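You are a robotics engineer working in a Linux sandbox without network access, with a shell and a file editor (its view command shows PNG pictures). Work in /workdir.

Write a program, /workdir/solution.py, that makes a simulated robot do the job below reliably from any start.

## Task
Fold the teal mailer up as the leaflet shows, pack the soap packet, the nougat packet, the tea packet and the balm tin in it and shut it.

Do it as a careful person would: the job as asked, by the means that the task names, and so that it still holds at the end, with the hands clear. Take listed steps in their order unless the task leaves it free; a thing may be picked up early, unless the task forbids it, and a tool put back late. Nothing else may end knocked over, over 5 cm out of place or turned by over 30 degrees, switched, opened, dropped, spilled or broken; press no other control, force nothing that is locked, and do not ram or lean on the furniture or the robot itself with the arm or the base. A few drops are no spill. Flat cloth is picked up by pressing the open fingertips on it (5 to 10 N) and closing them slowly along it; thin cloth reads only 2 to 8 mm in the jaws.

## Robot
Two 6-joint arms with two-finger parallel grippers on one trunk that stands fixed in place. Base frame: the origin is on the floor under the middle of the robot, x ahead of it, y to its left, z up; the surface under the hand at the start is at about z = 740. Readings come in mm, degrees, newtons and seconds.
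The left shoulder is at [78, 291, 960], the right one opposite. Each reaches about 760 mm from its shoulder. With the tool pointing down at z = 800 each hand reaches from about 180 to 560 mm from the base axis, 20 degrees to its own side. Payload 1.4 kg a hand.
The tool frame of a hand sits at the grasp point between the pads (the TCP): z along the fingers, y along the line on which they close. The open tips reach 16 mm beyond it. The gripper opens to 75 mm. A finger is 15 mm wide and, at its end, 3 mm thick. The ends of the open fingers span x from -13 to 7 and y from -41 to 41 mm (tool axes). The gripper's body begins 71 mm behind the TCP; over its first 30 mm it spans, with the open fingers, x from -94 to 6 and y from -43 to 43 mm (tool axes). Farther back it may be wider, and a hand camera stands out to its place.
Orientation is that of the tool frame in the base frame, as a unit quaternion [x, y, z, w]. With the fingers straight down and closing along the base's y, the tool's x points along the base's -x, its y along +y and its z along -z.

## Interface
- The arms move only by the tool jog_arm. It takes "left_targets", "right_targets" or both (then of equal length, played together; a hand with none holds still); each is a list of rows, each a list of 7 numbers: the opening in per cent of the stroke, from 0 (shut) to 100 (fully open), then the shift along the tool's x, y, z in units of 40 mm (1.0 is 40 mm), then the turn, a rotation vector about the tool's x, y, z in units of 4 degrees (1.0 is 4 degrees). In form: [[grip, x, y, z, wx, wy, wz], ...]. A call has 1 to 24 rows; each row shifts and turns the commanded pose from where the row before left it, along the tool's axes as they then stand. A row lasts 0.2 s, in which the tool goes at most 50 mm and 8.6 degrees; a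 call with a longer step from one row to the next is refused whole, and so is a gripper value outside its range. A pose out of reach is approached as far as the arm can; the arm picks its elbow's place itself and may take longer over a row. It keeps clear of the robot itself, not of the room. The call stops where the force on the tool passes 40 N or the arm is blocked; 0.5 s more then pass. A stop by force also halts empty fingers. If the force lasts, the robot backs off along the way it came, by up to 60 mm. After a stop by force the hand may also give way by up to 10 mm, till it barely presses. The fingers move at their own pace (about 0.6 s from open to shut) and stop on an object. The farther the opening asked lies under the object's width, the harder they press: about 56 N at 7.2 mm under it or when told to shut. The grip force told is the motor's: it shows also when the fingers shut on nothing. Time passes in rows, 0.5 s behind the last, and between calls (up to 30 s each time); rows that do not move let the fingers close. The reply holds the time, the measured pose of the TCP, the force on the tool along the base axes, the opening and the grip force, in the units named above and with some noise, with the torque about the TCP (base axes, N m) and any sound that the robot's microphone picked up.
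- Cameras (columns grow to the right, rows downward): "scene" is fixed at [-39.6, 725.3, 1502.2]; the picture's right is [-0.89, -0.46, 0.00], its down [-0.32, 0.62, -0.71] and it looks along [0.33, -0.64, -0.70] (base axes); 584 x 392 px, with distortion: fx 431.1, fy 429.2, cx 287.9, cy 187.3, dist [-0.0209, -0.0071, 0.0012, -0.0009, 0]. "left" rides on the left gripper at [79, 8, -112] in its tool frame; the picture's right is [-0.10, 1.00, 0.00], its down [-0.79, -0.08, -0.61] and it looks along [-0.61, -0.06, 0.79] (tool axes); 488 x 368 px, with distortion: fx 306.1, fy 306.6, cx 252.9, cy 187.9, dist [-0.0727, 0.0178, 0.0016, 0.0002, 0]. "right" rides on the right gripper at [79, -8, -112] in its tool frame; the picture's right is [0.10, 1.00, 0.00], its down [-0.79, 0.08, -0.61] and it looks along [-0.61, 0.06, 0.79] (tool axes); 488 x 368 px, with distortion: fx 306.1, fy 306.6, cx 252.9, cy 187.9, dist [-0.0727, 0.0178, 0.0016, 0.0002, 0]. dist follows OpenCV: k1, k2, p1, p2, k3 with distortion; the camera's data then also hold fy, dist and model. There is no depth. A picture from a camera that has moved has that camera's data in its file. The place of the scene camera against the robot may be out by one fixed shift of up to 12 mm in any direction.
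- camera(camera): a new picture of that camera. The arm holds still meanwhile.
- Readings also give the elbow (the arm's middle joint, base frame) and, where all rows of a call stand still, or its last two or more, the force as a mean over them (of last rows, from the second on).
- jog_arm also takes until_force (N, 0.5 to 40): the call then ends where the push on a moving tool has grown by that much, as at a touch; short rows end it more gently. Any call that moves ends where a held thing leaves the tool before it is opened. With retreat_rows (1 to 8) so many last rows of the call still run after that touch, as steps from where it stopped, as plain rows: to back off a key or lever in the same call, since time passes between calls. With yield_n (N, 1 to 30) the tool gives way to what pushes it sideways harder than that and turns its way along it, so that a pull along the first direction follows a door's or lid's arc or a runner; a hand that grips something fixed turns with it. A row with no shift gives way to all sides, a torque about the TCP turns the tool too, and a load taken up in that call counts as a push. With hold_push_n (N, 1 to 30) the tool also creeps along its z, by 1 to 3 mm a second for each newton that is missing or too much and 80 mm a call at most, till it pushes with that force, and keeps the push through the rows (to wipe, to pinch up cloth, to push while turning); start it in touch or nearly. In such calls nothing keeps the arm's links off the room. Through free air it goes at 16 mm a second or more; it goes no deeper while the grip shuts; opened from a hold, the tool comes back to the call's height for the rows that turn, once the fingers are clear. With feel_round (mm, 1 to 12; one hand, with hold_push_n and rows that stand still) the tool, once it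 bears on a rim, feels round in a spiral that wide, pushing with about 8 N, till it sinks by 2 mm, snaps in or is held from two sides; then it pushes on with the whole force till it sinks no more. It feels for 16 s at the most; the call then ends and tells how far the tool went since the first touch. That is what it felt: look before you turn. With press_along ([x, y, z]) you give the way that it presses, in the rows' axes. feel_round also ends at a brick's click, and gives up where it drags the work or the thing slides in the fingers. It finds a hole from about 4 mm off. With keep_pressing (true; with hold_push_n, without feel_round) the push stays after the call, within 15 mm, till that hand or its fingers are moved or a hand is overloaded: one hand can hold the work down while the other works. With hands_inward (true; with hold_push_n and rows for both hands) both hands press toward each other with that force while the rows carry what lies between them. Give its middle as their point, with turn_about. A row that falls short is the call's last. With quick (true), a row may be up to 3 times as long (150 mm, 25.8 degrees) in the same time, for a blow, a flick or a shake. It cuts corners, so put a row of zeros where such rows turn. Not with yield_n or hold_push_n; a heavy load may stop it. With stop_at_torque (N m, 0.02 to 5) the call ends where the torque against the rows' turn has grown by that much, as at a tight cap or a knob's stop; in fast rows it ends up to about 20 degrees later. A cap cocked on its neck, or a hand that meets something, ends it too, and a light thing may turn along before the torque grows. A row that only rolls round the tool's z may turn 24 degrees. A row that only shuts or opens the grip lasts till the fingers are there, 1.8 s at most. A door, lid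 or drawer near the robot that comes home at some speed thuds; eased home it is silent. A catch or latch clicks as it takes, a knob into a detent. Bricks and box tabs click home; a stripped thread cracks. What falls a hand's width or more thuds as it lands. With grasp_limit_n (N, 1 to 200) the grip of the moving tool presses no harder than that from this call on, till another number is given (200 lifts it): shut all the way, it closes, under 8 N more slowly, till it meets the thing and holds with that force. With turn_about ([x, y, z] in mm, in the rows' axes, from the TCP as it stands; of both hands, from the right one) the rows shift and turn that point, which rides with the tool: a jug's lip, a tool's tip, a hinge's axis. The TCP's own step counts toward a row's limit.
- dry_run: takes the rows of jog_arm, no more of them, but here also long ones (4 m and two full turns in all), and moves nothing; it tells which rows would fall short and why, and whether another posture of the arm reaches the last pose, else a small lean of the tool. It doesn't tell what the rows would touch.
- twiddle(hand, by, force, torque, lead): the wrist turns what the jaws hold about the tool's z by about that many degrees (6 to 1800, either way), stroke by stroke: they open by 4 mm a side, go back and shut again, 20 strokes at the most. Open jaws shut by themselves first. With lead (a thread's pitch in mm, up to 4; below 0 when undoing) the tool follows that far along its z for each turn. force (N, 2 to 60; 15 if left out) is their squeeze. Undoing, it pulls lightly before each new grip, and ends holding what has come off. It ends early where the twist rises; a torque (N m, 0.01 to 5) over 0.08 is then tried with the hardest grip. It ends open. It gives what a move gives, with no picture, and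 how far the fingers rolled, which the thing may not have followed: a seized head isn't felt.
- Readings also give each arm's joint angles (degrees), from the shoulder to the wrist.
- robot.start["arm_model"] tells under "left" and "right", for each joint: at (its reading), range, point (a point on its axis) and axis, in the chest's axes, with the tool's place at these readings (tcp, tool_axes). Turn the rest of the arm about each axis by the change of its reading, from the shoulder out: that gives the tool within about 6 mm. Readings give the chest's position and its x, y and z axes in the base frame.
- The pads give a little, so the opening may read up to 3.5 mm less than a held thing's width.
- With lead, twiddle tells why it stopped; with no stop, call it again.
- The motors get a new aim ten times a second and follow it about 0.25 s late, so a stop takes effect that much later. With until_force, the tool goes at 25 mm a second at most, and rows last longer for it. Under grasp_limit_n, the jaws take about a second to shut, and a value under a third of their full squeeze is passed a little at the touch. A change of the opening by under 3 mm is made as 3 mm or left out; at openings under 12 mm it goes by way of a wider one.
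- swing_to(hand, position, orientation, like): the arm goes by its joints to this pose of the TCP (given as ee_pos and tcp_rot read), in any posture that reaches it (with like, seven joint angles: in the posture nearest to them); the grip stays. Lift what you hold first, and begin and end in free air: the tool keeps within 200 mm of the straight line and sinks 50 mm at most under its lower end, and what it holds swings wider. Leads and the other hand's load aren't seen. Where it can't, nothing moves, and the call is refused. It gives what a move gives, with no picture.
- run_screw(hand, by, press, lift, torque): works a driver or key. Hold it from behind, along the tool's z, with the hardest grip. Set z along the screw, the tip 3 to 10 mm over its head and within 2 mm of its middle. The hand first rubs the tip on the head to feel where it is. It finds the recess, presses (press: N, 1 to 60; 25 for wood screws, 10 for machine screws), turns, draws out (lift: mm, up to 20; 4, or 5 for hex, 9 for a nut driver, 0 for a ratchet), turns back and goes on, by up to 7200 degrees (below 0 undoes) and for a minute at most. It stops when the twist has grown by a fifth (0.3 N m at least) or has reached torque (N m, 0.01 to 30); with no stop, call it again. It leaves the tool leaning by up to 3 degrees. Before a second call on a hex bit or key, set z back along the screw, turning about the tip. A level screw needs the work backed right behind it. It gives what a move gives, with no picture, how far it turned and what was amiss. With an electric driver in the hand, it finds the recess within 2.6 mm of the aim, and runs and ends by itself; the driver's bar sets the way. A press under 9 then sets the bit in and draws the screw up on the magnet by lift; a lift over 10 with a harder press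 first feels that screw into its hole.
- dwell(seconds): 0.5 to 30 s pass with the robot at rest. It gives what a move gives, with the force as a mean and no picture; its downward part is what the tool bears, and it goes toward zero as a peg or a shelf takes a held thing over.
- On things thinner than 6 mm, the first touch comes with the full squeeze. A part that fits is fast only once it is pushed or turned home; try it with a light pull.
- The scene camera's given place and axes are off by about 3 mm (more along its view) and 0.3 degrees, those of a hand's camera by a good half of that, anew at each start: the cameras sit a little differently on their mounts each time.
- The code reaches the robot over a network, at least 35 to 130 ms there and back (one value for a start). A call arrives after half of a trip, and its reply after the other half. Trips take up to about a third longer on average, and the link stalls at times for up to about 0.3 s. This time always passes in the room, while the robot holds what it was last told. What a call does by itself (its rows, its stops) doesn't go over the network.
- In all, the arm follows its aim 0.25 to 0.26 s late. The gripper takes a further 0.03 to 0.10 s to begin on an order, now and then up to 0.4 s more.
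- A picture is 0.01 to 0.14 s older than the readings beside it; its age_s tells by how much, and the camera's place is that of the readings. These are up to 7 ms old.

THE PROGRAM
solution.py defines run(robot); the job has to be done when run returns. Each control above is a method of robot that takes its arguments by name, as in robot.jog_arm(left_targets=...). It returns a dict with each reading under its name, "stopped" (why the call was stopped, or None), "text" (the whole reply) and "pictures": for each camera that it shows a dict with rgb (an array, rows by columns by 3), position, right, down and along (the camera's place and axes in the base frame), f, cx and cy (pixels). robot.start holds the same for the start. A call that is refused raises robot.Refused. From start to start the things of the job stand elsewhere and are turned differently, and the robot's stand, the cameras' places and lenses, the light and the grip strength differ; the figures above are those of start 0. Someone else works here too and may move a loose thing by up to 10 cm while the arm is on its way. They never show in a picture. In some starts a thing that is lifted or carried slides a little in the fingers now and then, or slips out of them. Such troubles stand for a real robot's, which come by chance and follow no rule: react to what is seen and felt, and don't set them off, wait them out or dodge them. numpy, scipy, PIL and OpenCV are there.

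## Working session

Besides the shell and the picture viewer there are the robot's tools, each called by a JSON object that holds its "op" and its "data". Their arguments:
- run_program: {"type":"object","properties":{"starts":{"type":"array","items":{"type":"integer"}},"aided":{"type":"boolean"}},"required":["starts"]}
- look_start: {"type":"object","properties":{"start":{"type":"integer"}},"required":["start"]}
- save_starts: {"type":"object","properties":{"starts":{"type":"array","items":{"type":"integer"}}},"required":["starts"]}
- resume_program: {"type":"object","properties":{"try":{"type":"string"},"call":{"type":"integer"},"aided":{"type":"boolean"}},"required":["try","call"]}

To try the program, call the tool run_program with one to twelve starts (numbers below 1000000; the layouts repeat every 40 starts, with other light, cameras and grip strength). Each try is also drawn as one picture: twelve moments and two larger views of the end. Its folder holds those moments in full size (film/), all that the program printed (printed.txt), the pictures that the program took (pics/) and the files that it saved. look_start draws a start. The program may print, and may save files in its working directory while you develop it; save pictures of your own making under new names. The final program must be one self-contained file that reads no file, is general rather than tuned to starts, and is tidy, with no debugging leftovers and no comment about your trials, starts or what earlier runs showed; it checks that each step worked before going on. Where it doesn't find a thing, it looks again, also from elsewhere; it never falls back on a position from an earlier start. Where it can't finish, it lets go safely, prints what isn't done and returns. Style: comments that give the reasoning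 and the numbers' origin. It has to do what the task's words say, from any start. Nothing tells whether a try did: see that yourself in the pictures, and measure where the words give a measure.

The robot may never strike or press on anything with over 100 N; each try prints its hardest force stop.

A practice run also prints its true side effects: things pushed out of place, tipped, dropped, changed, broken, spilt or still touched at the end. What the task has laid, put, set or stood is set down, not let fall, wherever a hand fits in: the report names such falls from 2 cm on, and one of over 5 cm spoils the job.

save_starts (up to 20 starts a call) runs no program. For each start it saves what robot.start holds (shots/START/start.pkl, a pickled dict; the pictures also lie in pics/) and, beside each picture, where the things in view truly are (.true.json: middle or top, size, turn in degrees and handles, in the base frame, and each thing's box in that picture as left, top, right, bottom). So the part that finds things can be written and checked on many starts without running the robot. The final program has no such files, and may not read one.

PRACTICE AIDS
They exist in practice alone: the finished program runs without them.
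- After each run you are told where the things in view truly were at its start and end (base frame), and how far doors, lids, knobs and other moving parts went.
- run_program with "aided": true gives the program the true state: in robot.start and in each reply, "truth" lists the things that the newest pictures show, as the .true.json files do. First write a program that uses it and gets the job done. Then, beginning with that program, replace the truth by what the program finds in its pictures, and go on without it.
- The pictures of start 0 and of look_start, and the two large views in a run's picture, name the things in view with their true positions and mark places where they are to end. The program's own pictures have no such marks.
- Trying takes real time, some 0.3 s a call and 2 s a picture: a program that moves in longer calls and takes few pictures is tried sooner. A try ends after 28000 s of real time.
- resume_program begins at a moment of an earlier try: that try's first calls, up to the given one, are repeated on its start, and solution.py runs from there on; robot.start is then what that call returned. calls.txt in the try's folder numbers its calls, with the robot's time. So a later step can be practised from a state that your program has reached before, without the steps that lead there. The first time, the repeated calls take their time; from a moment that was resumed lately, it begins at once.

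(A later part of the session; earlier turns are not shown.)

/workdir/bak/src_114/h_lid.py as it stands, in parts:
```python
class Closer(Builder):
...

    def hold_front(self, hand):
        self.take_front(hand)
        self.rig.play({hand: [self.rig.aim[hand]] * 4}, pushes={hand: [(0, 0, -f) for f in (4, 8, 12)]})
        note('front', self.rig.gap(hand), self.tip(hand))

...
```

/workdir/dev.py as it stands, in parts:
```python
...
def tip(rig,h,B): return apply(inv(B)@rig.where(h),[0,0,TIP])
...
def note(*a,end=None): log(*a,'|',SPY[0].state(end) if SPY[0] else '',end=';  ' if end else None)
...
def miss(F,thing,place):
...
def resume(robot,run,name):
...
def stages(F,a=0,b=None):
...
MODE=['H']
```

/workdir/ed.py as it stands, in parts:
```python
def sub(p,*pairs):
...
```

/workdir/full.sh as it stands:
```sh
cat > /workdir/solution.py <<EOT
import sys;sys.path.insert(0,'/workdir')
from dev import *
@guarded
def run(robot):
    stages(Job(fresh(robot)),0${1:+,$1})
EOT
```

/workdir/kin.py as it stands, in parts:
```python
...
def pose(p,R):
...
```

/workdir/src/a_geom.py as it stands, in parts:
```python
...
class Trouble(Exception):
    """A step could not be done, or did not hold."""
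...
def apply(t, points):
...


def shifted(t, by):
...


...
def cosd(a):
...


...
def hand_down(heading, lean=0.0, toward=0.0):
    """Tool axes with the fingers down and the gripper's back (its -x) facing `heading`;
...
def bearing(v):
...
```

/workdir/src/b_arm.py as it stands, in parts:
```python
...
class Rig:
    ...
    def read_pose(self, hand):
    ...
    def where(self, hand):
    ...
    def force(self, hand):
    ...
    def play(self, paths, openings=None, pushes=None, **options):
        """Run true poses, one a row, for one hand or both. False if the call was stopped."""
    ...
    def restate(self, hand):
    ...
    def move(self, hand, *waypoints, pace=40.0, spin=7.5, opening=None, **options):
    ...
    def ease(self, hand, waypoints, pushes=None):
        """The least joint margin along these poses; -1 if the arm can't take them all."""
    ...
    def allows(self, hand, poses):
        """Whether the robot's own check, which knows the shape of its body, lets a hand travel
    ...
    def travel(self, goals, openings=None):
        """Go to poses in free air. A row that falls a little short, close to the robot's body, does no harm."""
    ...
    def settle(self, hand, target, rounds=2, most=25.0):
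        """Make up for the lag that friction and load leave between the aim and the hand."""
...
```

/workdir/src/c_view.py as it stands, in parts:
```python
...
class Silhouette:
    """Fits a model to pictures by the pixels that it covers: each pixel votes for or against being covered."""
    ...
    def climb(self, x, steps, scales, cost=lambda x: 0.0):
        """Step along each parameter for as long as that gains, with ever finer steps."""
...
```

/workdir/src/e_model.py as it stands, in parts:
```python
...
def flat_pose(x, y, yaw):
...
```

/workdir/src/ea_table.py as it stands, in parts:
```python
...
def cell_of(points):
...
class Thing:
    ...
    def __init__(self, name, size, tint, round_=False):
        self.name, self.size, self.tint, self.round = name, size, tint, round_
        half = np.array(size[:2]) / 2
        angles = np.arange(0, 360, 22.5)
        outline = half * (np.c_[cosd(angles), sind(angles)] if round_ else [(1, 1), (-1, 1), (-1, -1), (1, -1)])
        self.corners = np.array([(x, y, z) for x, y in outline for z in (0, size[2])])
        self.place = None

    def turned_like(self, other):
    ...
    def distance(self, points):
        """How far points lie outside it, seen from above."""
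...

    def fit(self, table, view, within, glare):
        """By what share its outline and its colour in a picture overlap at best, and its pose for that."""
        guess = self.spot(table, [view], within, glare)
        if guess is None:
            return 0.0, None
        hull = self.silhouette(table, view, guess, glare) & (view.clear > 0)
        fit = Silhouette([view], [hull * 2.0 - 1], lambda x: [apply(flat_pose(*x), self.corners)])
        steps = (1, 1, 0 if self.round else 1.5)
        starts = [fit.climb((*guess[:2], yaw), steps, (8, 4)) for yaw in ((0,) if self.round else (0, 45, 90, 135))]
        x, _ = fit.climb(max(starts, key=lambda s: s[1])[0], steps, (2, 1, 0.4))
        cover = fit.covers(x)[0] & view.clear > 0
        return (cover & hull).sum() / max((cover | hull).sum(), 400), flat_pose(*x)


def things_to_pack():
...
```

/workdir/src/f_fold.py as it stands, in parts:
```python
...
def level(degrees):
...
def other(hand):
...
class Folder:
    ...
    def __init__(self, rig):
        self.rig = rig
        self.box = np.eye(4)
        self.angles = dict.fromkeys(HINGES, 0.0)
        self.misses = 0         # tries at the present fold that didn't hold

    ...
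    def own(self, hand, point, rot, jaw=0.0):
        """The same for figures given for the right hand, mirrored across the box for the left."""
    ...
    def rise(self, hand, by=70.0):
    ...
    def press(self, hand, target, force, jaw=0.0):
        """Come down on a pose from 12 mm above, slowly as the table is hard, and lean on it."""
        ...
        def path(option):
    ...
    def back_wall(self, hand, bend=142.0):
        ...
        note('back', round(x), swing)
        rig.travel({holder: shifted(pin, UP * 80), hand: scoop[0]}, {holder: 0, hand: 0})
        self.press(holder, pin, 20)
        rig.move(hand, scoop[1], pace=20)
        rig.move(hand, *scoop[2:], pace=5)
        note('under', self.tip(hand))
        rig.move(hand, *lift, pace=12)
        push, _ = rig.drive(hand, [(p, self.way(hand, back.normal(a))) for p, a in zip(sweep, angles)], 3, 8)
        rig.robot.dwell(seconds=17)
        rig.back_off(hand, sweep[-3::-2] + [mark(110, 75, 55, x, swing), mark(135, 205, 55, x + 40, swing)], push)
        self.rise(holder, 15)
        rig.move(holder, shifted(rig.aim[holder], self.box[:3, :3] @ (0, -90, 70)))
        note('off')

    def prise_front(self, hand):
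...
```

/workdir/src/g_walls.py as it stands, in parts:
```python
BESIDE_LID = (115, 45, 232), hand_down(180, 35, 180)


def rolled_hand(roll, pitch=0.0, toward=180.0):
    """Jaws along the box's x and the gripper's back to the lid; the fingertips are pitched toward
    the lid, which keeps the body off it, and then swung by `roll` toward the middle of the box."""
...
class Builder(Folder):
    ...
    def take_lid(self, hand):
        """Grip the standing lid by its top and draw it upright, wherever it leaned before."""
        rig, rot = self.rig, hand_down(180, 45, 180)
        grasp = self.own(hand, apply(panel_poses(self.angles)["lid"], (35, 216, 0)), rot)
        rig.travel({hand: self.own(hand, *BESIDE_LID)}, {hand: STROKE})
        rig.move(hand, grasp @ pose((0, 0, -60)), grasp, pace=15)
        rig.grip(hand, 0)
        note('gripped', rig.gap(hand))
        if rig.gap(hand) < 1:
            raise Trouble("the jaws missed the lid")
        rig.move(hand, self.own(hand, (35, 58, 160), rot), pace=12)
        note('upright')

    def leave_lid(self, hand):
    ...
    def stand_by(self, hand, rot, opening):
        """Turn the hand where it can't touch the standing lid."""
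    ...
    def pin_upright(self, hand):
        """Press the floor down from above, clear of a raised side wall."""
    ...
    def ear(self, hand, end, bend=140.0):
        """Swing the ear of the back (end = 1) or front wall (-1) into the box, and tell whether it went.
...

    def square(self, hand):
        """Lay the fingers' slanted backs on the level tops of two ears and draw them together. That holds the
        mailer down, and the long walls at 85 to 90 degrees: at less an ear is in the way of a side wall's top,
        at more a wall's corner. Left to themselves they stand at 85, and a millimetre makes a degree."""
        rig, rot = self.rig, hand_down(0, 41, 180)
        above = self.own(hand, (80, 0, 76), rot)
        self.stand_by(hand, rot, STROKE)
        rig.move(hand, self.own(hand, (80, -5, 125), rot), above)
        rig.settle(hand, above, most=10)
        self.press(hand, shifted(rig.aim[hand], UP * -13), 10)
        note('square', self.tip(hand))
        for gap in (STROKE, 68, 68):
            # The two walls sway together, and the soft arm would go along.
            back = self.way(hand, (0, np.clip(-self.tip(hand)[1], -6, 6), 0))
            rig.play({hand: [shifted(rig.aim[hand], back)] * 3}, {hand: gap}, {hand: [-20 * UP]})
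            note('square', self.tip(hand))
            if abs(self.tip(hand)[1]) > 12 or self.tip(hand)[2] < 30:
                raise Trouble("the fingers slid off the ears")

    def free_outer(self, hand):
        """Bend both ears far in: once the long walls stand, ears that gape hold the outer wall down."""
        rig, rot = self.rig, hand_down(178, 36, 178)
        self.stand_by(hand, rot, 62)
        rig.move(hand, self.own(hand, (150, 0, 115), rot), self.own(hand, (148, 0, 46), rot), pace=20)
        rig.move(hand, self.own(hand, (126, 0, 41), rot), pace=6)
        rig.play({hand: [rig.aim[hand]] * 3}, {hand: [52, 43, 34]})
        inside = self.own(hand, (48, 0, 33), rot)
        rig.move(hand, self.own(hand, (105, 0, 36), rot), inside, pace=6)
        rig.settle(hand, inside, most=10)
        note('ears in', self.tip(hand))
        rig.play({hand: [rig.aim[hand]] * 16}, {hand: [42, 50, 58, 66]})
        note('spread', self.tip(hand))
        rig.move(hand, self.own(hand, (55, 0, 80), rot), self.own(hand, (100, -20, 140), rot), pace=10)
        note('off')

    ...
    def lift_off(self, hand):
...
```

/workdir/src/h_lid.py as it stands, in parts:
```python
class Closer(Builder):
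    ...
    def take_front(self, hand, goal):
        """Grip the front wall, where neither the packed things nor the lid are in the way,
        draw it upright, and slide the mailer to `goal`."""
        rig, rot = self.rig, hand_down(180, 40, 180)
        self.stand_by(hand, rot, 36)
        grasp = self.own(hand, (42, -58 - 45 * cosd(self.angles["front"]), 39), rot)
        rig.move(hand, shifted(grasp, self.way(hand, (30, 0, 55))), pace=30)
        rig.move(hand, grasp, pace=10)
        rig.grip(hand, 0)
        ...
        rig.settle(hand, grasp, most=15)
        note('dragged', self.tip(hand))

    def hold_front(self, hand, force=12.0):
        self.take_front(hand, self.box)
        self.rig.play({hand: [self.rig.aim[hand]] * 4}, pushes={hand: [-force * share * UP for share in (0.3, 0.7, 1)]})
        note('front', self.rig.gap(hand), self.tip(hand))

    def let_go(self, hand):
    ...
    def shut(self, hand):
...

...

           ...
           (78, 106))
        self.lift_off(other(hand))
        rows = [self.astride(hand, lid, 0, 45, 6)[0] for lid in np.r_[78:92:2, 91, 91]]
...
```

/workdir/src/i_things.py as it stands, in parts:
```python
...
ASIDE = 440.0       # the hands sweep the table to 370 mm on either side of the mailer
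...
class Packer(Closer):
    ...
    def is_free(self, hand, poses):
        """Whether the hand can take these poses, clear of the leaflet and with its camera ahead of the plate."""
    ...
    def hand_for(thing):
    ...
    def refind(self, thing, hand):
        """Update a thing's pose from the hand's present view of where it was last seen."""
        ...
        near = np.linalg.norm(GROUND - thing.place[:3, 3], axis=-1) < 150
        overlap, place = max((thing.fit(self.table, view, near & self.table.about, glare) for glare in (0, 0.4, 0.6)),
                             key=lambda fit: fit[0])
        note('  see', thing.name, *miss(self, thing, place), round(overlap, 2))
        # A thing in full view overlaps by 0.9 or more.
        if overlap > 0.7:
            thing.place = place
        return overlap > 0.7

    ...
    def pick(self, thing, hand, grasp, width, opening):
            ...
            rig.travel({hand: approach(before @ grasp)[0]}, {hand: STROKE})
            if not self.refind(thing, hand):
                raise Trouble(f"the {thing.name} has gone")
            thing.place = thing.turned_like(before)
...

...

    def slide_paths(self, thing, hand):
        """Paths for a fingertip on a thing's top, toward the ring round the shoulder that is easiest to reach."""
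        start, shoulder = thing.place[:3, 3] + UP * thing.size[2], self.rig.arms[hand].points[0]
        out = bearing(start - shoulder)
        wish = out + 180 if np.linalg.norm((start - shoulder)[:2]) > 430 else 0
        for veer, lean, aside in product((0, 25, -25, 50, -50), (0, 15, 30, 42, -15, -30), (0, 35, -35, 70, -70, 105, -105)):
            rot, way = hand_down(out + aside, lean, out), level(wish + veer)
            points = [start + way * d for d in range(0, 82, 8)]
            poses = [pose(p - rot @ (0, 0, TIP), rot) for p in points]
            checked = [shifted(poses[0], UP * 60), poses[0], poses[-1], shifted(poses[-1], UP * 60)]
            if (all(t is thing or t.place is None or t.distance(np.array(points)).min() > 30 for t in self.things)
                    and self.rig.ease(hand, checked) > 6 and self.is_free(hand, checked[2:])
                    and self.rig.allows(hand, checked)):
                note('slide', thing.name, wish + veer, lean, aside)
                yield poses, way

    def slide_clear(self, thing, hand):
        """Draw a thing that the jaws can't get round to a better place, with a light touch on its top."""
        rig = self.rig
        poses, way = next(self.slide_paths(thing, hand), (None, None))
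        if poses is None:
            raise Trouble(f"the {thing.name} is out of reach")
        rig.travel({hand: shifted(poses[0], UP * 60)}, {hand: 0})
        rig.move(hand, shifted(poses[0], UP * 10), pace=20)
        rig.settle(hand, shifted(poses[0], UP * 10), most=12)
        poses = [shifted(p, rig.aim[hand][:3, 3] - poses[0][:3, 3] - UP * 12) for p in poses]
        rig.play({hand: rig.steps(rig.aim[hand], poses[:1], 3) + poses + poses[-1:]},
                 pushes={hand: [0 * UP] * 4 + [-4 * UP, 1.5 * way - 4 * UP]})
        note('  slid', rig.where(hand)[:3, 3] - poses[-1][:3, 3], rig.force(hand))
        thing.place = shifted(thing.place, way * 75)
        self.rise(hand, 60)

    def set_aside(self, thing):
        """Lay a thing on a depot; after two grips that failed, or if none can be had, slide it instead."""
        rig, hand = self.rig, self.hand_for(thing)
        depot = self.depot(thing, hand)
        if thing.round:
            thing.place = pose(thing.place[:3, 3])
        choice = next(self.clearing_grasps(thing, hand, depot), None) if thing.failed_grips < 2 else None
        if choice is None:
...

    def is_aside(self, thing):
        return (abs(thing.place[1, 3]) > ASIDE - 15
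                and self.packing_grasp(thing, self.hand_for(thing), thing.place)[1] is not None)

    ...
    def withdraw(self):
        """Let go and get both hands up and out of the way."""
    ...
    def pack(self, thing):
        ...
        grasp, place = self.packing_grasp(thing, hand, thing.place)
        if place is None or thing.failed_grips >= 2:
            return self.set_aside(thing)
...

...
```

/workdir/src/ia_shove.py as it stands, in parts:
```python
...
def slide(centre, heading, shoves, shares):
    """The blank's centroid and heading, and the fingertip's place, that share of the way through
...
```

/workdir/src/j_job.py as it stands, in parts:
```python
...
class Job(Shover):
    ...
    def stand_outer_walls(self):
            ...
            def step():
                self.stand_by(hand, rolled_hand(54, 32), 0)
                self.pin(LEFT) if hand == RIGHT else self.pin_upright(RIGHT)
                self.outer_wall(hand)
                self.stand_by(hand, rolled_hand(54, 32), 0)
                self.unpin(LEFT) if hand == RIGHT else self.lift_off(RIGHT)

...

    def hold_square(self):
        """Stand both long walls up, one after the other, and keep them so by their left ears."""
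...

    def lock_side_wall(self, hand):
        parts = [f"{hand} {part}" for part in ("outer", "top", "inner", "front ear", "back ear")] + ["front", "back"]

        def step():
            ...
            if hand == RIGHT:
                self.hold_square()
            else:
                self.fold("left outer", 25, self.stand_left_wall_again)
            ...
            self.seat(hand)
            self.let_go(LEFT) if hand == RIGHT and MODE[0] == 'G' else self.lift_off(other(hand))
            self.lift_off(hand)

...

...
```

View /workdir/tmp.png

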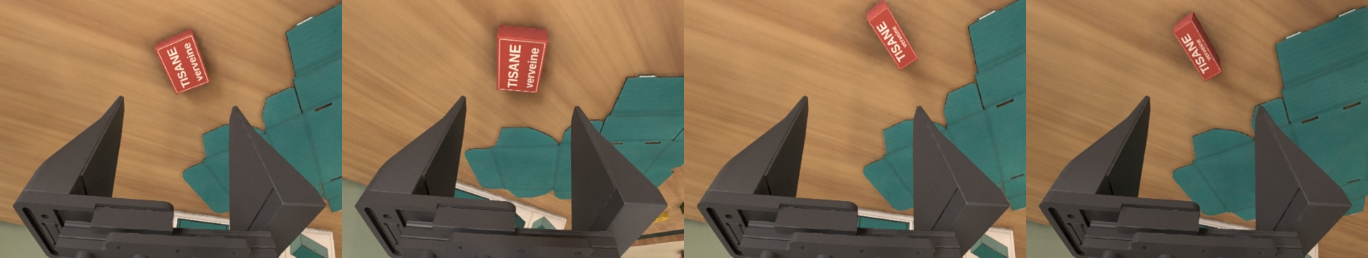

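```bash
cd /workdir; cat > e1.py <<'E'
from ed import sub
import re
s=open('src/g_walls.py').read()
a=s.index('    def square(self, hand):');b=s.index('    def free_outer(')
s=s[:a]+'''    def square(self, hand):
        """Lay the fingers' slanted backs on the tops of two ears and draw them together. That holds the mailer
        down, and the long walls at 82 to 91 degrees: at less an ear is in the way of a side wall's top, at more
        a wall's corner. The fingers stick where they land, so each has to land 36 mm from its wall's top."""
        rig, rot = self.rig, hand_down(3, 41, 183)
        front, back = (58 * cosd(self.rests[wall]) for wall in ("front", "back"))
        gap, middle = 40 + front + back, (back - front) / 2 - 6
        self.stand_by(hand, rot, gap)
        rig.move(hand, self.own(hand, (80, -5, 125), rot))
        y = middle
        for _ in range(3):
            self.press(hand, self.own(hand, (80, y, 64), rot), 20)
            note('rails', self.tip(hand))
            # The soft arm may skid sideways as it bears down, and the two walls sway along.
            skid = self.tip(hand)[1] - middle
            if abs(skid) < 4.5:
                break
            self.rise(hand, 15)
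            y -= 0.7 * skid
        else:
            raise Trouble("the fingers won't stay on the ears")
        rows = [self.own(hand, p, rot) for p in np.linspace((80, y, 64), (80, y - middle - 4, 58), 8)]
        rig.play({hand: rows}, {hand: np.linspace(gap, 42, 8)}, {hand: [-22 * UP]})
        note('square', self.tip(hand))
        rig.play({hand: rows[-1:] * 2}, {hand: 45.3}, {hand: [-22 * UP]})
        note('eased', self.tip(hand))
        self.rests.update(RAISED)

'''+s[b:]
open('src/g_walls.py','w').write(s)
sub('g_walls.py',('''BESIDE_LID = (115, 45, 232), hand_down(180, 35, 180)
''','''BESIDE_LID = (115, 45, 232), hand_down(180, 35, 180)
# The angles to which the long walls spring back after being drawn upright, and after a push on an ear.
# They repeat to 1.5 degrees, which is better than a picture tells them.
RAISED, LEANING = {"front": 83.0, "back": 81.0}, {"front": 76.0, "back": 72.0}
'''),
('''        note('upright')
''','''        self.rests["back"] = RAISED["back"]
        note('upright')
'''),
('''        note('off')
        return share > 0.8''','''        wall = "back" if end > 0 else "front"
        self.rests[wall] = LEANING[wall]
        note('off')
        return share > 0.8'''))
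sub('h_lid.py',('''        note('dragged', self.tip(hand))''','''        self.rests["front"] = RAISED["front"]
        note('dragged', self.tip(hand))'''),
('''    def hold_front(self, hand, force=12.0):''','''    def hold_front(self, hand):'''),
('''[-force * share * UP for share in (0.3, 0.7, 1)]''','''[-force * UP for force in (4, 8, 12)]'''))
sub('f_fold.py',('dwell(seconds=17)','dwell(seconds=10)'),('''        self.misses = 0 ''','''        self.rests = {}         # the angles at which the long walls stay when left alone
        self.misses = 0 '''))
s=open('src/j_job.py').read()
a=s.index('    def hold_square(self):');b=s.index('    def lock_side_wall(self')
s=s[:a]+s[b:]
open('src/j_job.py','w').write(s)
sub('j_job.py',('''                self.hold_square()
''','''                self.pin_upright(RIGHT)
                self.square(LEFT)
                self.lift_off(RIGHT)
'''),('''self.let_go(LEFT) if hand == RIGHT and MODE[0] == 'G' else self.lift_off(other(hand))''','self.lift_off(other(hand))'))

sub('ea_table.py',('''        self.corners = np.array([(x, y, z) for x, y in outline for z in (0, size[2])])
        self.place = None
''','''        corners = np.array([(x, y, z * size[2]) for x, y in outline for z in (-0.5, 0.5)])
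        # Its corners when it lies flat and, after a slip, stands on a side or an end, with the faces along y.
        postures = [corners @ rot.T for rot in (np.eye(3), rx(90), rx(90) @ rz(90))]
        self.postures = [p - UP * p[:, 2].min() for p in postures]
        self.place, self.on_edge = None, 0
'''),
('''    def fit(self, table, view, within, glare):''','''    def fit(self, table, view, within, glare, on_edge):'''),
('''        fit = Silhouette([view], [hull * 2.0 - 1], lambda x: [apply(flat_pose(*x), self.corners)])
        steps = (1, 1, 0 if self.round else 1.5)
        starts = [fit.climb((*guess[:2], yaw), steps, (8, 4)) for yaw in ((0,) if self.round else (0, 45, 90, 135))]''',
'''        fit = Silhouette([view], [hull * 2.0 - 1], lambda x: [apply(flat_pose(*x), self.postures[on_edge])])
        steps, yaws = ((1, 1, 0), (0,)) if self.round and not on_edge else ((1, 1, 1.5), (0, 45, 90, 135))
        starts = [fit.climb((*guess[:2], yaw), steps, (8, 4)) for yaw in yaws]'''))
sub('i_things.py',('''        overlap, place = max((thing.fit(self.table, view, near & self.table.about, glare) for glare in (0, 0.4, 0.6)),
                             key=lambda fit: fit[0])
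        note('  see', thing.name, *miss(self, thing, place), round(overlap, 2))
        # A thing in full view overlaps by 0.9 or more.
        if overlap > 0.7:
            thing.place = place
''','''        fits = []
        for on_edge in range(3):
            # A thing in full view overlaps by 0.9 or more. That it stands on edge is rare, and has to fit clearly better.
            if all(fit[0] < 0.88 for fit in fits):
                for glare in (0, 0.4, 0.6):
                    overlap, place = thing.fit(self.table, view, near & self.table.about, glare, on_edge)
                    fits.append((overlap - 0.08 * bool(on_edge), place, on_edge))
        overlap, place, on_edge = max(fits, key=lambda fit: fit[0])
        note('  see', thing.name, *miss(self, thing, place), round(overlap, 2), on_edge or '')
        if overlap > 0.7:
            thing.place, thing.on_edge = place, on_edge
'''),
('''            if not self.refind(thing, hand):
                raise Trouble(f"the {thing.name} has gone")''','''            if not self.refind(thing, hand) or thing.on_edge:
                raise Trouble(f"the {thing.name} doesn't lie where it did")'''),
('''    def slide_paths(self, thing, hand):
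        """Paths for a fingertip on a thing's top, toward the ring round the shoulder that is easiest to reach."""
        start, shoulder = thing.place[:3, 3] + UP * thing.size[2], self.rig.arms[hand].points[0]
        out = bearing(start - shoulder)
        wish = out + 180 if np.linalg.norm((start - shoulder)[:2]) > 430 else 0
        for veer, lean, aside in product((0, 25, -25, 50, -50), (0, 15, 30, 42, -15, -30), (0, 35, -35, 70, -70, 105, -105)):
            rot, way = hand_down(out + aside, lean, out), level(wish + veer)
            points = [start + way * d for d in range(0, 82, 8)]
            poses = [pose(p - rot @ (0, 0, TIP), rot) for p in points]
            checked = [shifted(poses[0], UP * 60), poses[0], poses[-1], shifted(poses[-1], UP * 60)]
            if (all(t is thing or t.place is None or t.distance(np.array(points)).min() > 30 for t in self.things)
                    and self.rig.ease(hand, checked) > 6 and self.is_free(hand, checked[2:])
                    and self.rig.allows(hand, checked)):
                note('slide', thing.name, wish + veer, lean, aside)
                yield poses, way

    def slide_clear(self, thing, hand):
        """Draw a thing that the jaws can't get round to a better place, with a light touch on its top."""
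        rig = self.rig
        poses, way = next(self.slide_paths(thing, hand), (None, None))
        if poses is None:
            raise Trouble(f"the {thing.name} is out of reach")
        rig.travel({hand: shifted(poses[0], UP * 60)}, {hand: 0})
        rig.move(hand, shifted(poses[0], UP * 10), pace=20)
        rig.settle(hand, shifted(poses[0], UP * 10), most=12)
        poses = [shifted(p, rig.aim[hand][:3, 3] - poses[0][:3, 3] - UP * 12) for p in poses]
        rig.play({hand: rig.steps(rig.aim[hand], poses[:1], 3) + poses + poses[-1:]},
                 pushes={hand: [0 * UP] * 4 + [-4 * UP, 1.5 * way - 4 * UP]})
        note('  slid', rig.where(hand)[:3, 3] - poses[-1][:3, 3], rig.force(hand))
        thing.place = shifted(thing.place, way * 75)
        self.rise(hand, 60)
''','''    def stroke(self, thing, hand, ways, profile, force):
        """Draw the shut fingertips through points (along, up) from a thing's place, bearing down with a force,
        in the first of these directions that is in reach. Gives that direction."""
        rig = self.rig
        out = bearing(thing.place[:3, 3] - rig.arms[hand].points[0])
        for way, lean, aside in product(ways, (0, 15, 30, 42, -15, -30), (0, 35, -35, 70, -70, 105, -105)):
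            rot = hand_down(out + aside, lean, out)
            points = np.array([thing.place[:3, 3] + way * along + UP * up for along, up in profile])
            poses = [pose(p - rot @ (0, 0, TIP), rot) for p in points]
            checked = [shifted(poses[0], UP * 60), poses[0], poses[-1], shifted(poses[-1], UP * 60)]
            # The fingers' slanted backs would ride over a standing thing.
            if ((not thing.on_edge or rot[:, 0] @ way > -0.3 and rot[:, 2] @ way > -0.1)
                    and all(t is thing or t.place is None or t.distance(points).min() > 30 for t in self.things)
                    and rig.ease(hand, checked) > 6 and self.is_free(hand, checked[2:]) and rig.allows(hand, checked)):
                break
        else:
            raise Trouble(f"the {thing.name} is out of reach")
        note('stroke', thing.name, round(bearing(way)), lean, aside)
        rig.travel({hand: checked[0]}, {hand: 0})
        rig.move(hand, shifted(poses[0], UP * 12), pace=20)
        rig.settle(hand, shifted(poses[0], UP * 12), most=12)
        poses = [shifted(p, rig.aim[hand][:3, 3] - poses[0][:3, 3] - UP * 12) for p in poses]
        rig.play({hand: rig.steps(rig.aim[hand], poses[:1], 3) + poses + poses[-1:]},
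                 pushes={hand: [0 * UP] * 4 + [-force * UP, force * (0.4 * way - UP)]})
        note('  slid', rig.where(hand)[:3, 3] - poses[-1][:3, 3], rig.force(hand))
        self.rise(hand, 60)
        return way

    def slide_clear(self, thing, hand):
        """Draw a thing that the jaws can't get round, by a light touch on its top,
        toward the ring round the shoulder that is easiest to reach."""
        out = thing.place[:3, 3] - self.rig.arms[hand].points[0]
        wish = bearing(out) + 180 if np.linalg.norm(out[:2]) > 430 else 0
        way = self.stroke(thing, hand, [level(wish + veer) for veer in (0, 25, -25, 50, -50)],
                          [(along, thing.size[2] - 2) for along in range(0, 82, 8)], 4)
        thing.place = shifted(thing.place, way * 75)

    def lay_flat(self, thing, hand):
        """Tip a thing that stands on edge onto a face, away from the table's edge if that can be done.
        The finger rises as it pushes, as the face does, or its friction would make the thing slide."""
        ways = sorted((thing.place[:3, 1], -thing.place[:3, 1]),
                      key=lambda way: -self.table.to_edge[cell_of(thing.place[:3, 3] + 60 * way)])
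        middle = thing.postures[thing.on_edge][:, 2].mean()
        way = self.stroke(thing, hand, ways, [(d - 16, max(middle + 0.6 * d, 10)) for d in range(-24, 41, 4)], 0)
        thing.place = shifted(thing.place, way * 30)
'''),
('''        rig, hand = self.rig, self.hand_for(thing)
        depot = self.depot(thing, hand)
''','''        rig, hand = self.rig, self.hand_for(thing)
        if thing.on_edge:
            return self.lay_flat(thing, hand)
        depot = self.depot(thing, hand)
'''),
('''        return (abs(thing.place[1, 3]) > ASIDE - 15
''','''        return (abs(thing.place[1, 3]) > ASIDE - 15 and not thing.on_edge
'''),
('''        if place is None or thing.failed_grips >= 2:''','''        if place is None or thing.on_edge or thing.failed_grips >= 2:'''))
E
python e1.py; grep -n "corners" src/i*.py src/j*.py | head; grep -n "MODE" src/*.py
cat > solution.py <<'E'
import sys;sys.path.insert(0,'/workdir')
import dev
from dev import *
@guarded
def run(robot):
    F=resume(robot,'115_start45/','1')
    rig=F.rig;rig.reading=robot.start
    for h in HANDS:
        rig.command[h],rig.aim[h]=rig.read_pose(h),rig.where(h);rig.restate(h)
    F.things=things_to_pack()
    F.withdraw()
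    stages(F,1,2)
E
```

```text
(no output)
```

{"op": "resume_program", "data": {"try": "115_start45", "call": 130, "aided": true}}

```text
start 45: the program ran to its end; ended at 318 s after 76 calls; force stops 0; side effects: none; picture: runs/116_start45/film.png
truly, at the start (base frame, mm): teal mailer middle [451.0, 113.0, 741.0], turned -127.0 degrees; soap packet middle [363.0, 427.0, 751.0], turned 158.0 degrees; teal mailer inside top [454.0, 110.0, 743.0], turned -127.0 degrees; nougat packet middle [375.0, 316.0, 750.0], turned -169.0 degrees; tea packet middle [433.0, -187.0, 751.0], turned -136.0 degrees; balm tin middle [568.0, -321.0, 751.0], turned 52.0 degrees; teal mailer front wall middle [383.0, 164.0, 741.0], turned to 0.0 degrees (shut 90.0, open 0.0); teal mailer right front ear middle [312.0, 68.0, 741.0], turned to -0.0 degrees (shut 90.0, open 0.0); teal mailer left front ear middle [456.0, 259.0, 741.0], turned to -0.0 degrees (shut 90.0, open 0.0); teal mailer right outer wall middle [374.0, 11.0, 741.0], turned to -0.0 degrees (shut 90.0, open 0.0); teal mailer right wall top middle [355.0, -15.0, 741.0], turned to 0.0 degrees (shut 90.0, open 0.0); teal mailer right inner wall middle [335.0, -40.0, 741.0], turned to 0.0 degrees (shut 90.0, open 0.0); teal mailer left outer wall middle [528.0, 214.0, 741.0], turned to -0.0 degrees (shut 90.0, open 0.0); teal mailer back wall middle [519.0, 61.0, 741.0], turned to -0.0 degrees (shut 90.0, open 0.0); teal mailer left wall top middle [547.0, 240.0, 741.0], turned to 0.0 degrees (shut 90.0, open 0.0); teal mailer right back ear middle [446.0, -34.0, 741.0], turned to 0.0 degrees (shut 90.0, open 0.0)
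truly, at the end (base frame, mm): teal mailer middle [451.0, 113.0, 741.0], turned -127.0 degrees; soap packet middle [363.0, 427.0, 751.0], turned 158.0 degrees; teal mailer inside top [454.0, 110.0, 743.0], turned -127.0 degrees; nougat packet middle [471.0, 461.0, 750.0], turned -157.0 degrees; teal mailer left front ear middle [456.0, 259.0, 741.0], turned to -0.0 degrees (shut 90.0, open 0.0); teal mailer front wall middle [383.0, 164.0, 741.0], turned to 0.0 degrees (shut 90.0, open 0.0); teal mailer left outer wall middle [528.0, 214.0, 741.0], turned to -0.0 degrees (shut 90.0, open 0.0); teal mailer right front ear middle [312.0, 68.0, 741.0], turned to -0.0 degrees (shut 90.0, open 0.0); teal mailer left wall top middle [547.0, 240.0, 741.0], turned to 0.0 degrees (shut 90.0, open 0.0); teal mailer left inner wall middle [567.0, 266.0, 741.0], turned to 0.0 degrees (shut 90.0, open 0.0); teal mailer right inner wall middle [335.0, -40.0, 741.0], turned to 0.0 degrees (shut 90.0, open 0.0); teal mailer right outer wall middle [374.0, 11.0, 741.0], turned to -0.0 degrees (shut 90.0, open 0.0); teal mailer right wall top middle [355.0, -15.0, 741.0], turned to 0.0 degrees (shut 90.0, open 0.0); teal mailer left back ear middle [590.0, 158.0, 741.0], turned to 0.0 degrees (shut 90.0, open 0.0); teal mailer back wall middle [519.0, 61.0, 741.0], turned to -0.0 degrees (shut 90.0, open 0.0); teal mailer right back ear middle [446.0, -34.0, 741.0], turned to 0.0 degrees (shut 90.0, open 0.0)
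truly, parts that move: teal mailer front wall turns from 90 (shut) to 0 (open) degrees: 0 at the start, 0 to 0 on the way, 0 at the end; teal mailer right front ear turns from 90 (shut) to 0 (open) degrees: -0 at the start, -0 to -0 on the way, -0 at the end; teal mailer left front ear turns from 90 (shut) to 0 (open) degrees: -0 at the start, -0 to -0 on the way, -0 at the end; teal mailer right outer wall turns from 90 (shut) to 0 (open) degrees: -0 at the start, -0 to -0 on the way, -0 at the end; teal mailer right wall top turns from 90 (shut) to 0 (open) degrees: 0 at the start, 0 to 0 on the way, 0 at the end; teal mailer right inner wall turns from 90 (shut) to 0 (open) degrees: 0 at the start, 0 to 0 on the way, 0 at the end; teal mailer left outer wall turns from 90 (shut) to 0 (open) degrees: -0 at the start, -0 to -0 on the way, -0 at the end; teal mailer back wall turns from 90 (shut) to 0 (open) degrees: -0 at the start, -0 to -0 on the way, -0 at the end
```

```bash
cd /workdir; cut -c1-150 runs/116_start45/log.txt | grep -E 'tea|stroke|slid|TROUB|ck|Error|grip'; sh full.sh
```

```text
spot soap packet [344. 436.] | #68 x=451 y=113 yaw=-127
spot nougat packet [464. 476.] | #68 
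spot tea packet [ 400. -152.] | #68 
  see nougat packet [451. 474.] err [-19.6  12.6] 1  0.95  | #71 
  see soap packet [342. 437.] err [-21.  10.] 1  0.97  | #79 
  see tea packet [ 389. -166.] err [-9.6  6.4] 1  0.9 1 | #83 
stroke tea packet -30 0 35 | #84 
  slid [-1.5  1.   3.1] [-2.5 -0.3 -0.1] | #89 
  see tea packet [ 422. -187.] err [-8.4  5.6] 2  0.98  | #93 
aside tea packet 0 0 15 0 to [ 495. -470.] | #94 
  see tea packet [ 422. -188.] err [-8.   4.6] 2  0.99  | #97 
  grip 44 43.3 6.9 [-1.3  0.8 -1.4] | #103 
  see tea packet [ 494. -469.] err [-5.4  6.4] 1  0.98  | #114 
== ck 2 at call 115 t=318
```

{"op": "run_program", "data": {"starts": [80,81,82,83,84,85,86,87,88,89,90,91], "aided": true}}

```text
start 80: the program ran to its end; ended at 1759 s after 1036 calls; force stops 0; side effects: none; picture: runs/117_start80/film.png
truly, at the start (base frame, mm): teal mailer middle [308.0, 36.0, 741.0], turned -134.0 degrees; soap packet middle [346.0, 397.0, 751.0], turned -120.0 degrees; teal mailer inside top [311.0, 33.0, 743.0], turned -134.0 degrees; nougat packet middle [340.0, 476.0, 750.0], turned -24.0 degrees; tea packet middle [282.0, -228.0, 751.0], turned -160.0 degrees; balm tin middle [329.0, -405.0, 751.0], turned 84.0 degrees; teal mailer right outer wall middle [220.0, -57.0, 741.0], turned to -0.0 degrees (shut 90.0, open 0.0); teal mailer right back ear middle [286.0, -109.0, 741.0], turned to 0.0 degrees (shut 90.0, open 0.0); teal mailer right wall top middle [198.0, -80.0, 741.0], turned to 0.0 degrees (shut 90.0, open 0.0); teal mailer back wall middle [370.0, -24.0, 741.0], turned to -0.0 degrees (shut 90.0, open 0.0); teal mailer right inner wall middle [176.0, -103.0, 741.0], turned to 0.0 degrees (shut 90.0,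 open 0.0); teal mailer left front ear middle [330.0, 180.0, 741.0], turned to -0.0 degrees (shut 90.0, open 0.0); teal mailer right front ear middle [165.0, 7.0, 741.0], turned to -0.0 degrees (shut 90.0, open 0.0); teal mailer right lid wing middle [357.0, -160.0, 741.0], turned to 0.0 degrees (shut 90.0, open 0.0); teal mailer front wall middle [247.0, 94.0, 741.0], turned to 0.0 degrees (shut 90.0, open 0.0); teal mailer left outer wall middle [397.0, 128.0, 741.0], turned to -0.0 degrees (shut 90.0, open 0.0)
truly, at the end (base frame, mm): teal mailer left wall top middle [469.0, 101.0, 800.0], turned to 90.2 degrees (shut 90.0, open 0.0); teal mailer right wall top middle [466.0, -90.0, 800.0], turned to 88.2 degrees (shut 90.0, open 0.0); teal mailer left lid wing middle [468.0, 88.0, 779.0], turned to 102.4 degrees (shut 90.0, open 0.0); teal mailer right lid wing middle [466.0, -77.0, 779.0], turned to 103.5 degrees (shut 90.0, open 0.0); teal mailer left outer wall middle [469.0, 104.0, 771.0], turned to 89.5 degrees (shut 90.0, open 0.0); teal mailer right outer wall middle [466.0, -93.0, 771.0], turned to 89.5 degrees (shut 90.0, open 0.0); teal mailer left inner wall middle [469.0, 97.0, 771.0], turned to 89.0 degrees (shut 90.0, open 0.0); teal mailer right inner wall middle [467.0, -86.0, 771.0], turned to 91.1 degrees (shut 90.0, open 0.0); teal mailer tuck flap middle [414.0, 6.0, 773.0], turned to 90.7 degrees (shut 90.0, open 0.0); teal mailer front wall middle [411.0, 6.0, 770.0], turned to 89.1 degrees (shut 90.0, open 0.0); teal mailer lid middle [468.0, 5.0, 799.0], turned to 88.9 degrees (shut 90.0, open 0.0); teal mailer back wall middle [524.0, 5.0, 771.0], turned to 91.3 degrees (shut 90.0, open 0.0)
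truly, parts that move: teal mailer right outer wall turns from 90 (shut) to 0 (open) degrees: -0 at the start, -0.1 to 90.4 on the way, 89.5 at the end; teal mailer right back ear turns from 90 (shut) to 0 (open) degrees: 0 at the start, -1.1 to 129 on the way, 89.5 at the end; teal mailer right wall top turns from 90 (shut) to 0 (open) degrees: 0 at the start, -0.1 to 89.4 on the way, 88.2 at the end; teal mailer back wall turns from 90 (shut) to 0 (open) degrees: -0 at the start, -0 to 136.5 on the way, 91.3 at the end; teal mailer right inner wall turns from 90 (shut) to 0 (open) degrees: 0 at the start, -0.1 to 111.2 on the way, 91.1 at the end; teal mailer left front ear turns from 90 (shut) to 0 (open) degrees: -0 at the start, -12 to 136.3 on the way, 89.5 at the end; teal mailer right front ear turns from 90 (shut) to 0 (open) degrees: -0 at the start, -12 to 133.3 on the way, 89.5 at the end; teal mailer right lid wing turns from 90 (shut) to 0 (open) degrees: 0 at the start, 0 to 172 on the way, 103.5 at the end

start 81: the program ran to its end; ended at 1604 s after 940 calls; force stops 0; side effects: none; picture: runs/117_start81/film.png
truly, at the start (base frame, mm): teal mailer middle [455.0, -31.0, 741.0], turned -176.0 degrees; soap packet middle [672.0, 163.0, 751.0], turned 48.0 degrees; teal mailer inside top [455.0, -35.0, 743.0], turned -176.0 degrees; nougat packet middle [485.0, 163.0, 750.0], turned 162.0 degrees; tea packet middle [357.0, -493.0, 751.0], turned -107.0 degrees; balm tin middle [510.0, -445.0, 751.0], turned -77.0 degrees; teal mailer right lid wing middle [358.0, -207.0, 741.0], turned to 0.0 degrees (shut 90.0, open 0.0); teal mailer tuck flap middle [470.0, -280.0, 741.0], turned to -0.0 degrees (shut 90.0, open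 0.0)
truly, at the end (base frame, mm): teal mailer right wall top middle [444.0, -90.0, 799.0], turned to 93.8 degrees (shut 90.0, open 0.0); teal mailer left wall top middle [450.0, 100.0, 799.0], turned to 93.1 degrees (shut 90.0, open 0.0); teal mailer right lid wing middle [444.0, -77.0, 778.0], turned to 103.0 degrees (shut 90.0, open 0.0); teal mailer right outer wall middle [444.0, -93.0, 771.0], turned to 89.5 degrees (shut 90.0, open 0.0); teal mailer left lid wing middle [449.0, 88.0, 778.0], turned to 102.3 degrees (shut 90.0, open 0.0); teal mailer right inner wall middle [444.0, -86.0, 771.0], turned to 85.5 degrees (shut 90.0, open 0.0); teal mailer left outer wall middle [450.0, 104.0, 771.0], turned to 89.5 degrees (shut 90.0, open 0.0); teal mailer left inner wall middle [450.0, 97.0, 771.0], turned to 86.2 degrees (shut 90.0, open 0.0); teal mailer tuck flap middle [393.0, 7.0, 773.0], turned to 90.3 degrees (shut 90.0, open 0.0); teal mailer front wall middle [390.0, 7.0, 770.0], turned to 89.1 degrees (shut 90.0, open 0.0); teal mailer lid middle [447.0, 5.0, 799.0], turned to 89.2 degrees (shut 90.0, open 0.0); teal mailer back wall middle [503.0, 3.0, 771.0], turned to 91.2 degrees (shut 90.0, open 0.0)
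truly, parts that move: teal mailer right lid wing turns from 90 (shut) to 0 (open) degrees: 0 at the start, 0 to 172 on the way, 103 at the end; teal mailer tuck flap turns from 90 (shut) to 0 (open) degrees: -0 at the start, -0 to 115.9 on the way, 90.3 at the end; teal mailer lid turns from 90 (shut) to 0 (open) degrees: -0 at the start, -6.7 to 90.3 on the way, 89.2 at the end; teal mailer right back ear turns from 90 (shut) to 0 (open) degrees: 0 at the start, -18.5 to 130.3 on the way, 89.5 at the end; teal mailer back wall turns from 90 (shut) to 0 (open) degrees: -0 at the start, -0 to 142.9 on the way, 91.2 at the end; teal mailer left lid wing turns from 90 (shut) to 0 (open) degrees: 0 at the start, -1.5 to 172 on the way, 102.3 at the end; teal mailer front wall turns from 90 (shut) to 0 (open) degrees: 0 at the start, 0 to 140 on the way, 89.1 at the end; teal mailer right outer wall turns from 90 (shut) to 0 (open) degrees: -0 at the start, -0.1 to 90.4 on the way, 89.5 at the end

start 82: the program ran to its end; ended at 1674 s after 989 calls; force stops 0; side effects: none; picture: runs/117_start82/film.png
truly, at the start (base frame, mm): teal mailer middle [465.0, -70.0, 741.0], turned -57.0 degrees; soap packet middle [334.0, 243.0, 751.0], turned -74.0 degrees; teal mailer inside top [468.0, -68.0, 743.0], turned -57.0 degrees; nougat packet middle [462.0, 351.0, 750.0], turned 20.0 degrees; tea packet middle [510.0, -453.0, 751.0], turned -39.0 degrees; balm tin middle [419.0, -382.0, 751.0], turned -88.0 degrees; teal mailer left inner wall middle [360.0, 90.0, 741.0], turned to 0.0 degrees (shut 90.0, open 0.0); teal mailer left wall top middle [377.0, 64.0, 741.0], turned to 0.0 degrees (shut 90.0, open 0.0); teal mailer left outer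 wall middle [395.0, 37.0, 741.0], turned to -0.0 degrees (shut 90.0, open 0.0); teal mailer left front ear middle [329.0, -16.0, 741.0], turned to -0.0 degrees (shut 90.0, open 0.0); teal mailer front wall middle [394.0, -117.0, 741.0], turned to 0.0 degrees (shut 90.0, open 0.0); teal mailer right front ear middle [460.0, -216.0, 741.0], turned to -0.0 degrees (shut 90.0, open 0.0); teal mailer left back ear middle [470.0, 76.0, 741.0], turned to 0.0 degrees (shut 90.0, open 0.0); teal mailer right outer wall middle [535.0, -177.0, 741.0], turned to -0.0 degrees (shut 90.0, open 0.0); teal mailer right wall top middle [553.0, -204.0, 741.0], turned to 0.0 degrees (shut 90.0, open 0.0); teal mailer left lid wing middle [548.0, 114.0, 741.0], turned to 0.0 degrees (shut 90.0, open 0.0)
truly, at the end (base frame, mm): teal mailer right wall top middle [454.0, -111.0, 799.0], turned to 93.4 degrees (shut 90.0, open 0.0); teal mailer left wall top middle [476.0, 78.0, 800.0], turned to 89.1 degrees (shut 90.0, open 0.0); teal mailer right lid wing middle [454.0, -98.0, 779.0], turned to 103.0 degrees (shut 90.0, open 0.0); teal mailer right outer wall middle [453.0, -115.0, 771.0], turned to 89.5 degrees (shut 90.0, open 0.0); teal mailer right inner wall middle [454.0, -107.0, 771.0], turned to 85.9 degrees (shut 90.0, open 0.0); teal mailer left lid wing middle [474.0, 65.0, 779.0], turned to 102.2 degrees (shut 90.0, open 0.0); teal mailer left outer wall middle [477.0, 81.0, 771.0], turned to 89.5 degrees (shut 90.0, open 0.0); teal mailer left inner wall middle [476.0, 74.0, 771.0], turned to 90.2 degrees (shut 90.0, open 0.0); teal mailer tuck flap middle [411.0, -10.0, 774.0], turned to 91.1 degrees (shut 90.0, open 0.0); teal mailer front wall middle [408.0, -10.0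, 770.0], turned to 89.1 degrees (shut 90.0, open 0.0); teal mailer lid middle [465.0, -17.0, 800.0], turned to 88.5 degrees (shut 90.0, open 0.0); teal mailer back wall middle [520.0, -23.0, 771.0], turned to 91.3 degrees (shut 90.0, open 0.0)
truly, parts that move: teal mailer left inner wall turns from 90 (shut) to 0 (open) degrees: 0 at the start, -0.1 to 105.6 on the way, 90.2 at the end; teal mailer left wall top turns from 90 (shut) to 0 (open) degrees: 0 at the start, 0 to 98.9 on the way, 89.1 at the end; teal mailer left outer wall turns from 90 (shut) to 0 (open) degrees: -0 at the start, -0.3 to 90.4 on the way, 89.5 at the end; teal mailer left front ear turns from 90 (shut) to 0 (open) degrees: -0 at the start, -11.3 to 151.9 on the way, 89.5 at the end; teal mailer front wall turns from 90 (shut) to 0 (open) degrees: 0 at the start, 0 to 140.2 on the way, 89.1 at the end; teal mailer right front ear turns from 90 (shut) to 0 (open) degrees: -0 at the start, -11.3 to 134.2 on the way, 89.5 at the end; teal mailer left back ear turns from 90 (shut) to 0 (open) degrees: 0 at the start, -1.1 to 163.3 on the way, 89.5 at the end; teal mailer right outer wall turns from 90 (shut) to 0 (open) degrees: -0 at the start, -0.1 to 90.4 on the way, 89.5 at the end

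start 83: the program ran to its end; ended at 1847 s after 1081 calls; force stops 0; side effects: none; picture: runs/117_start83/film.png
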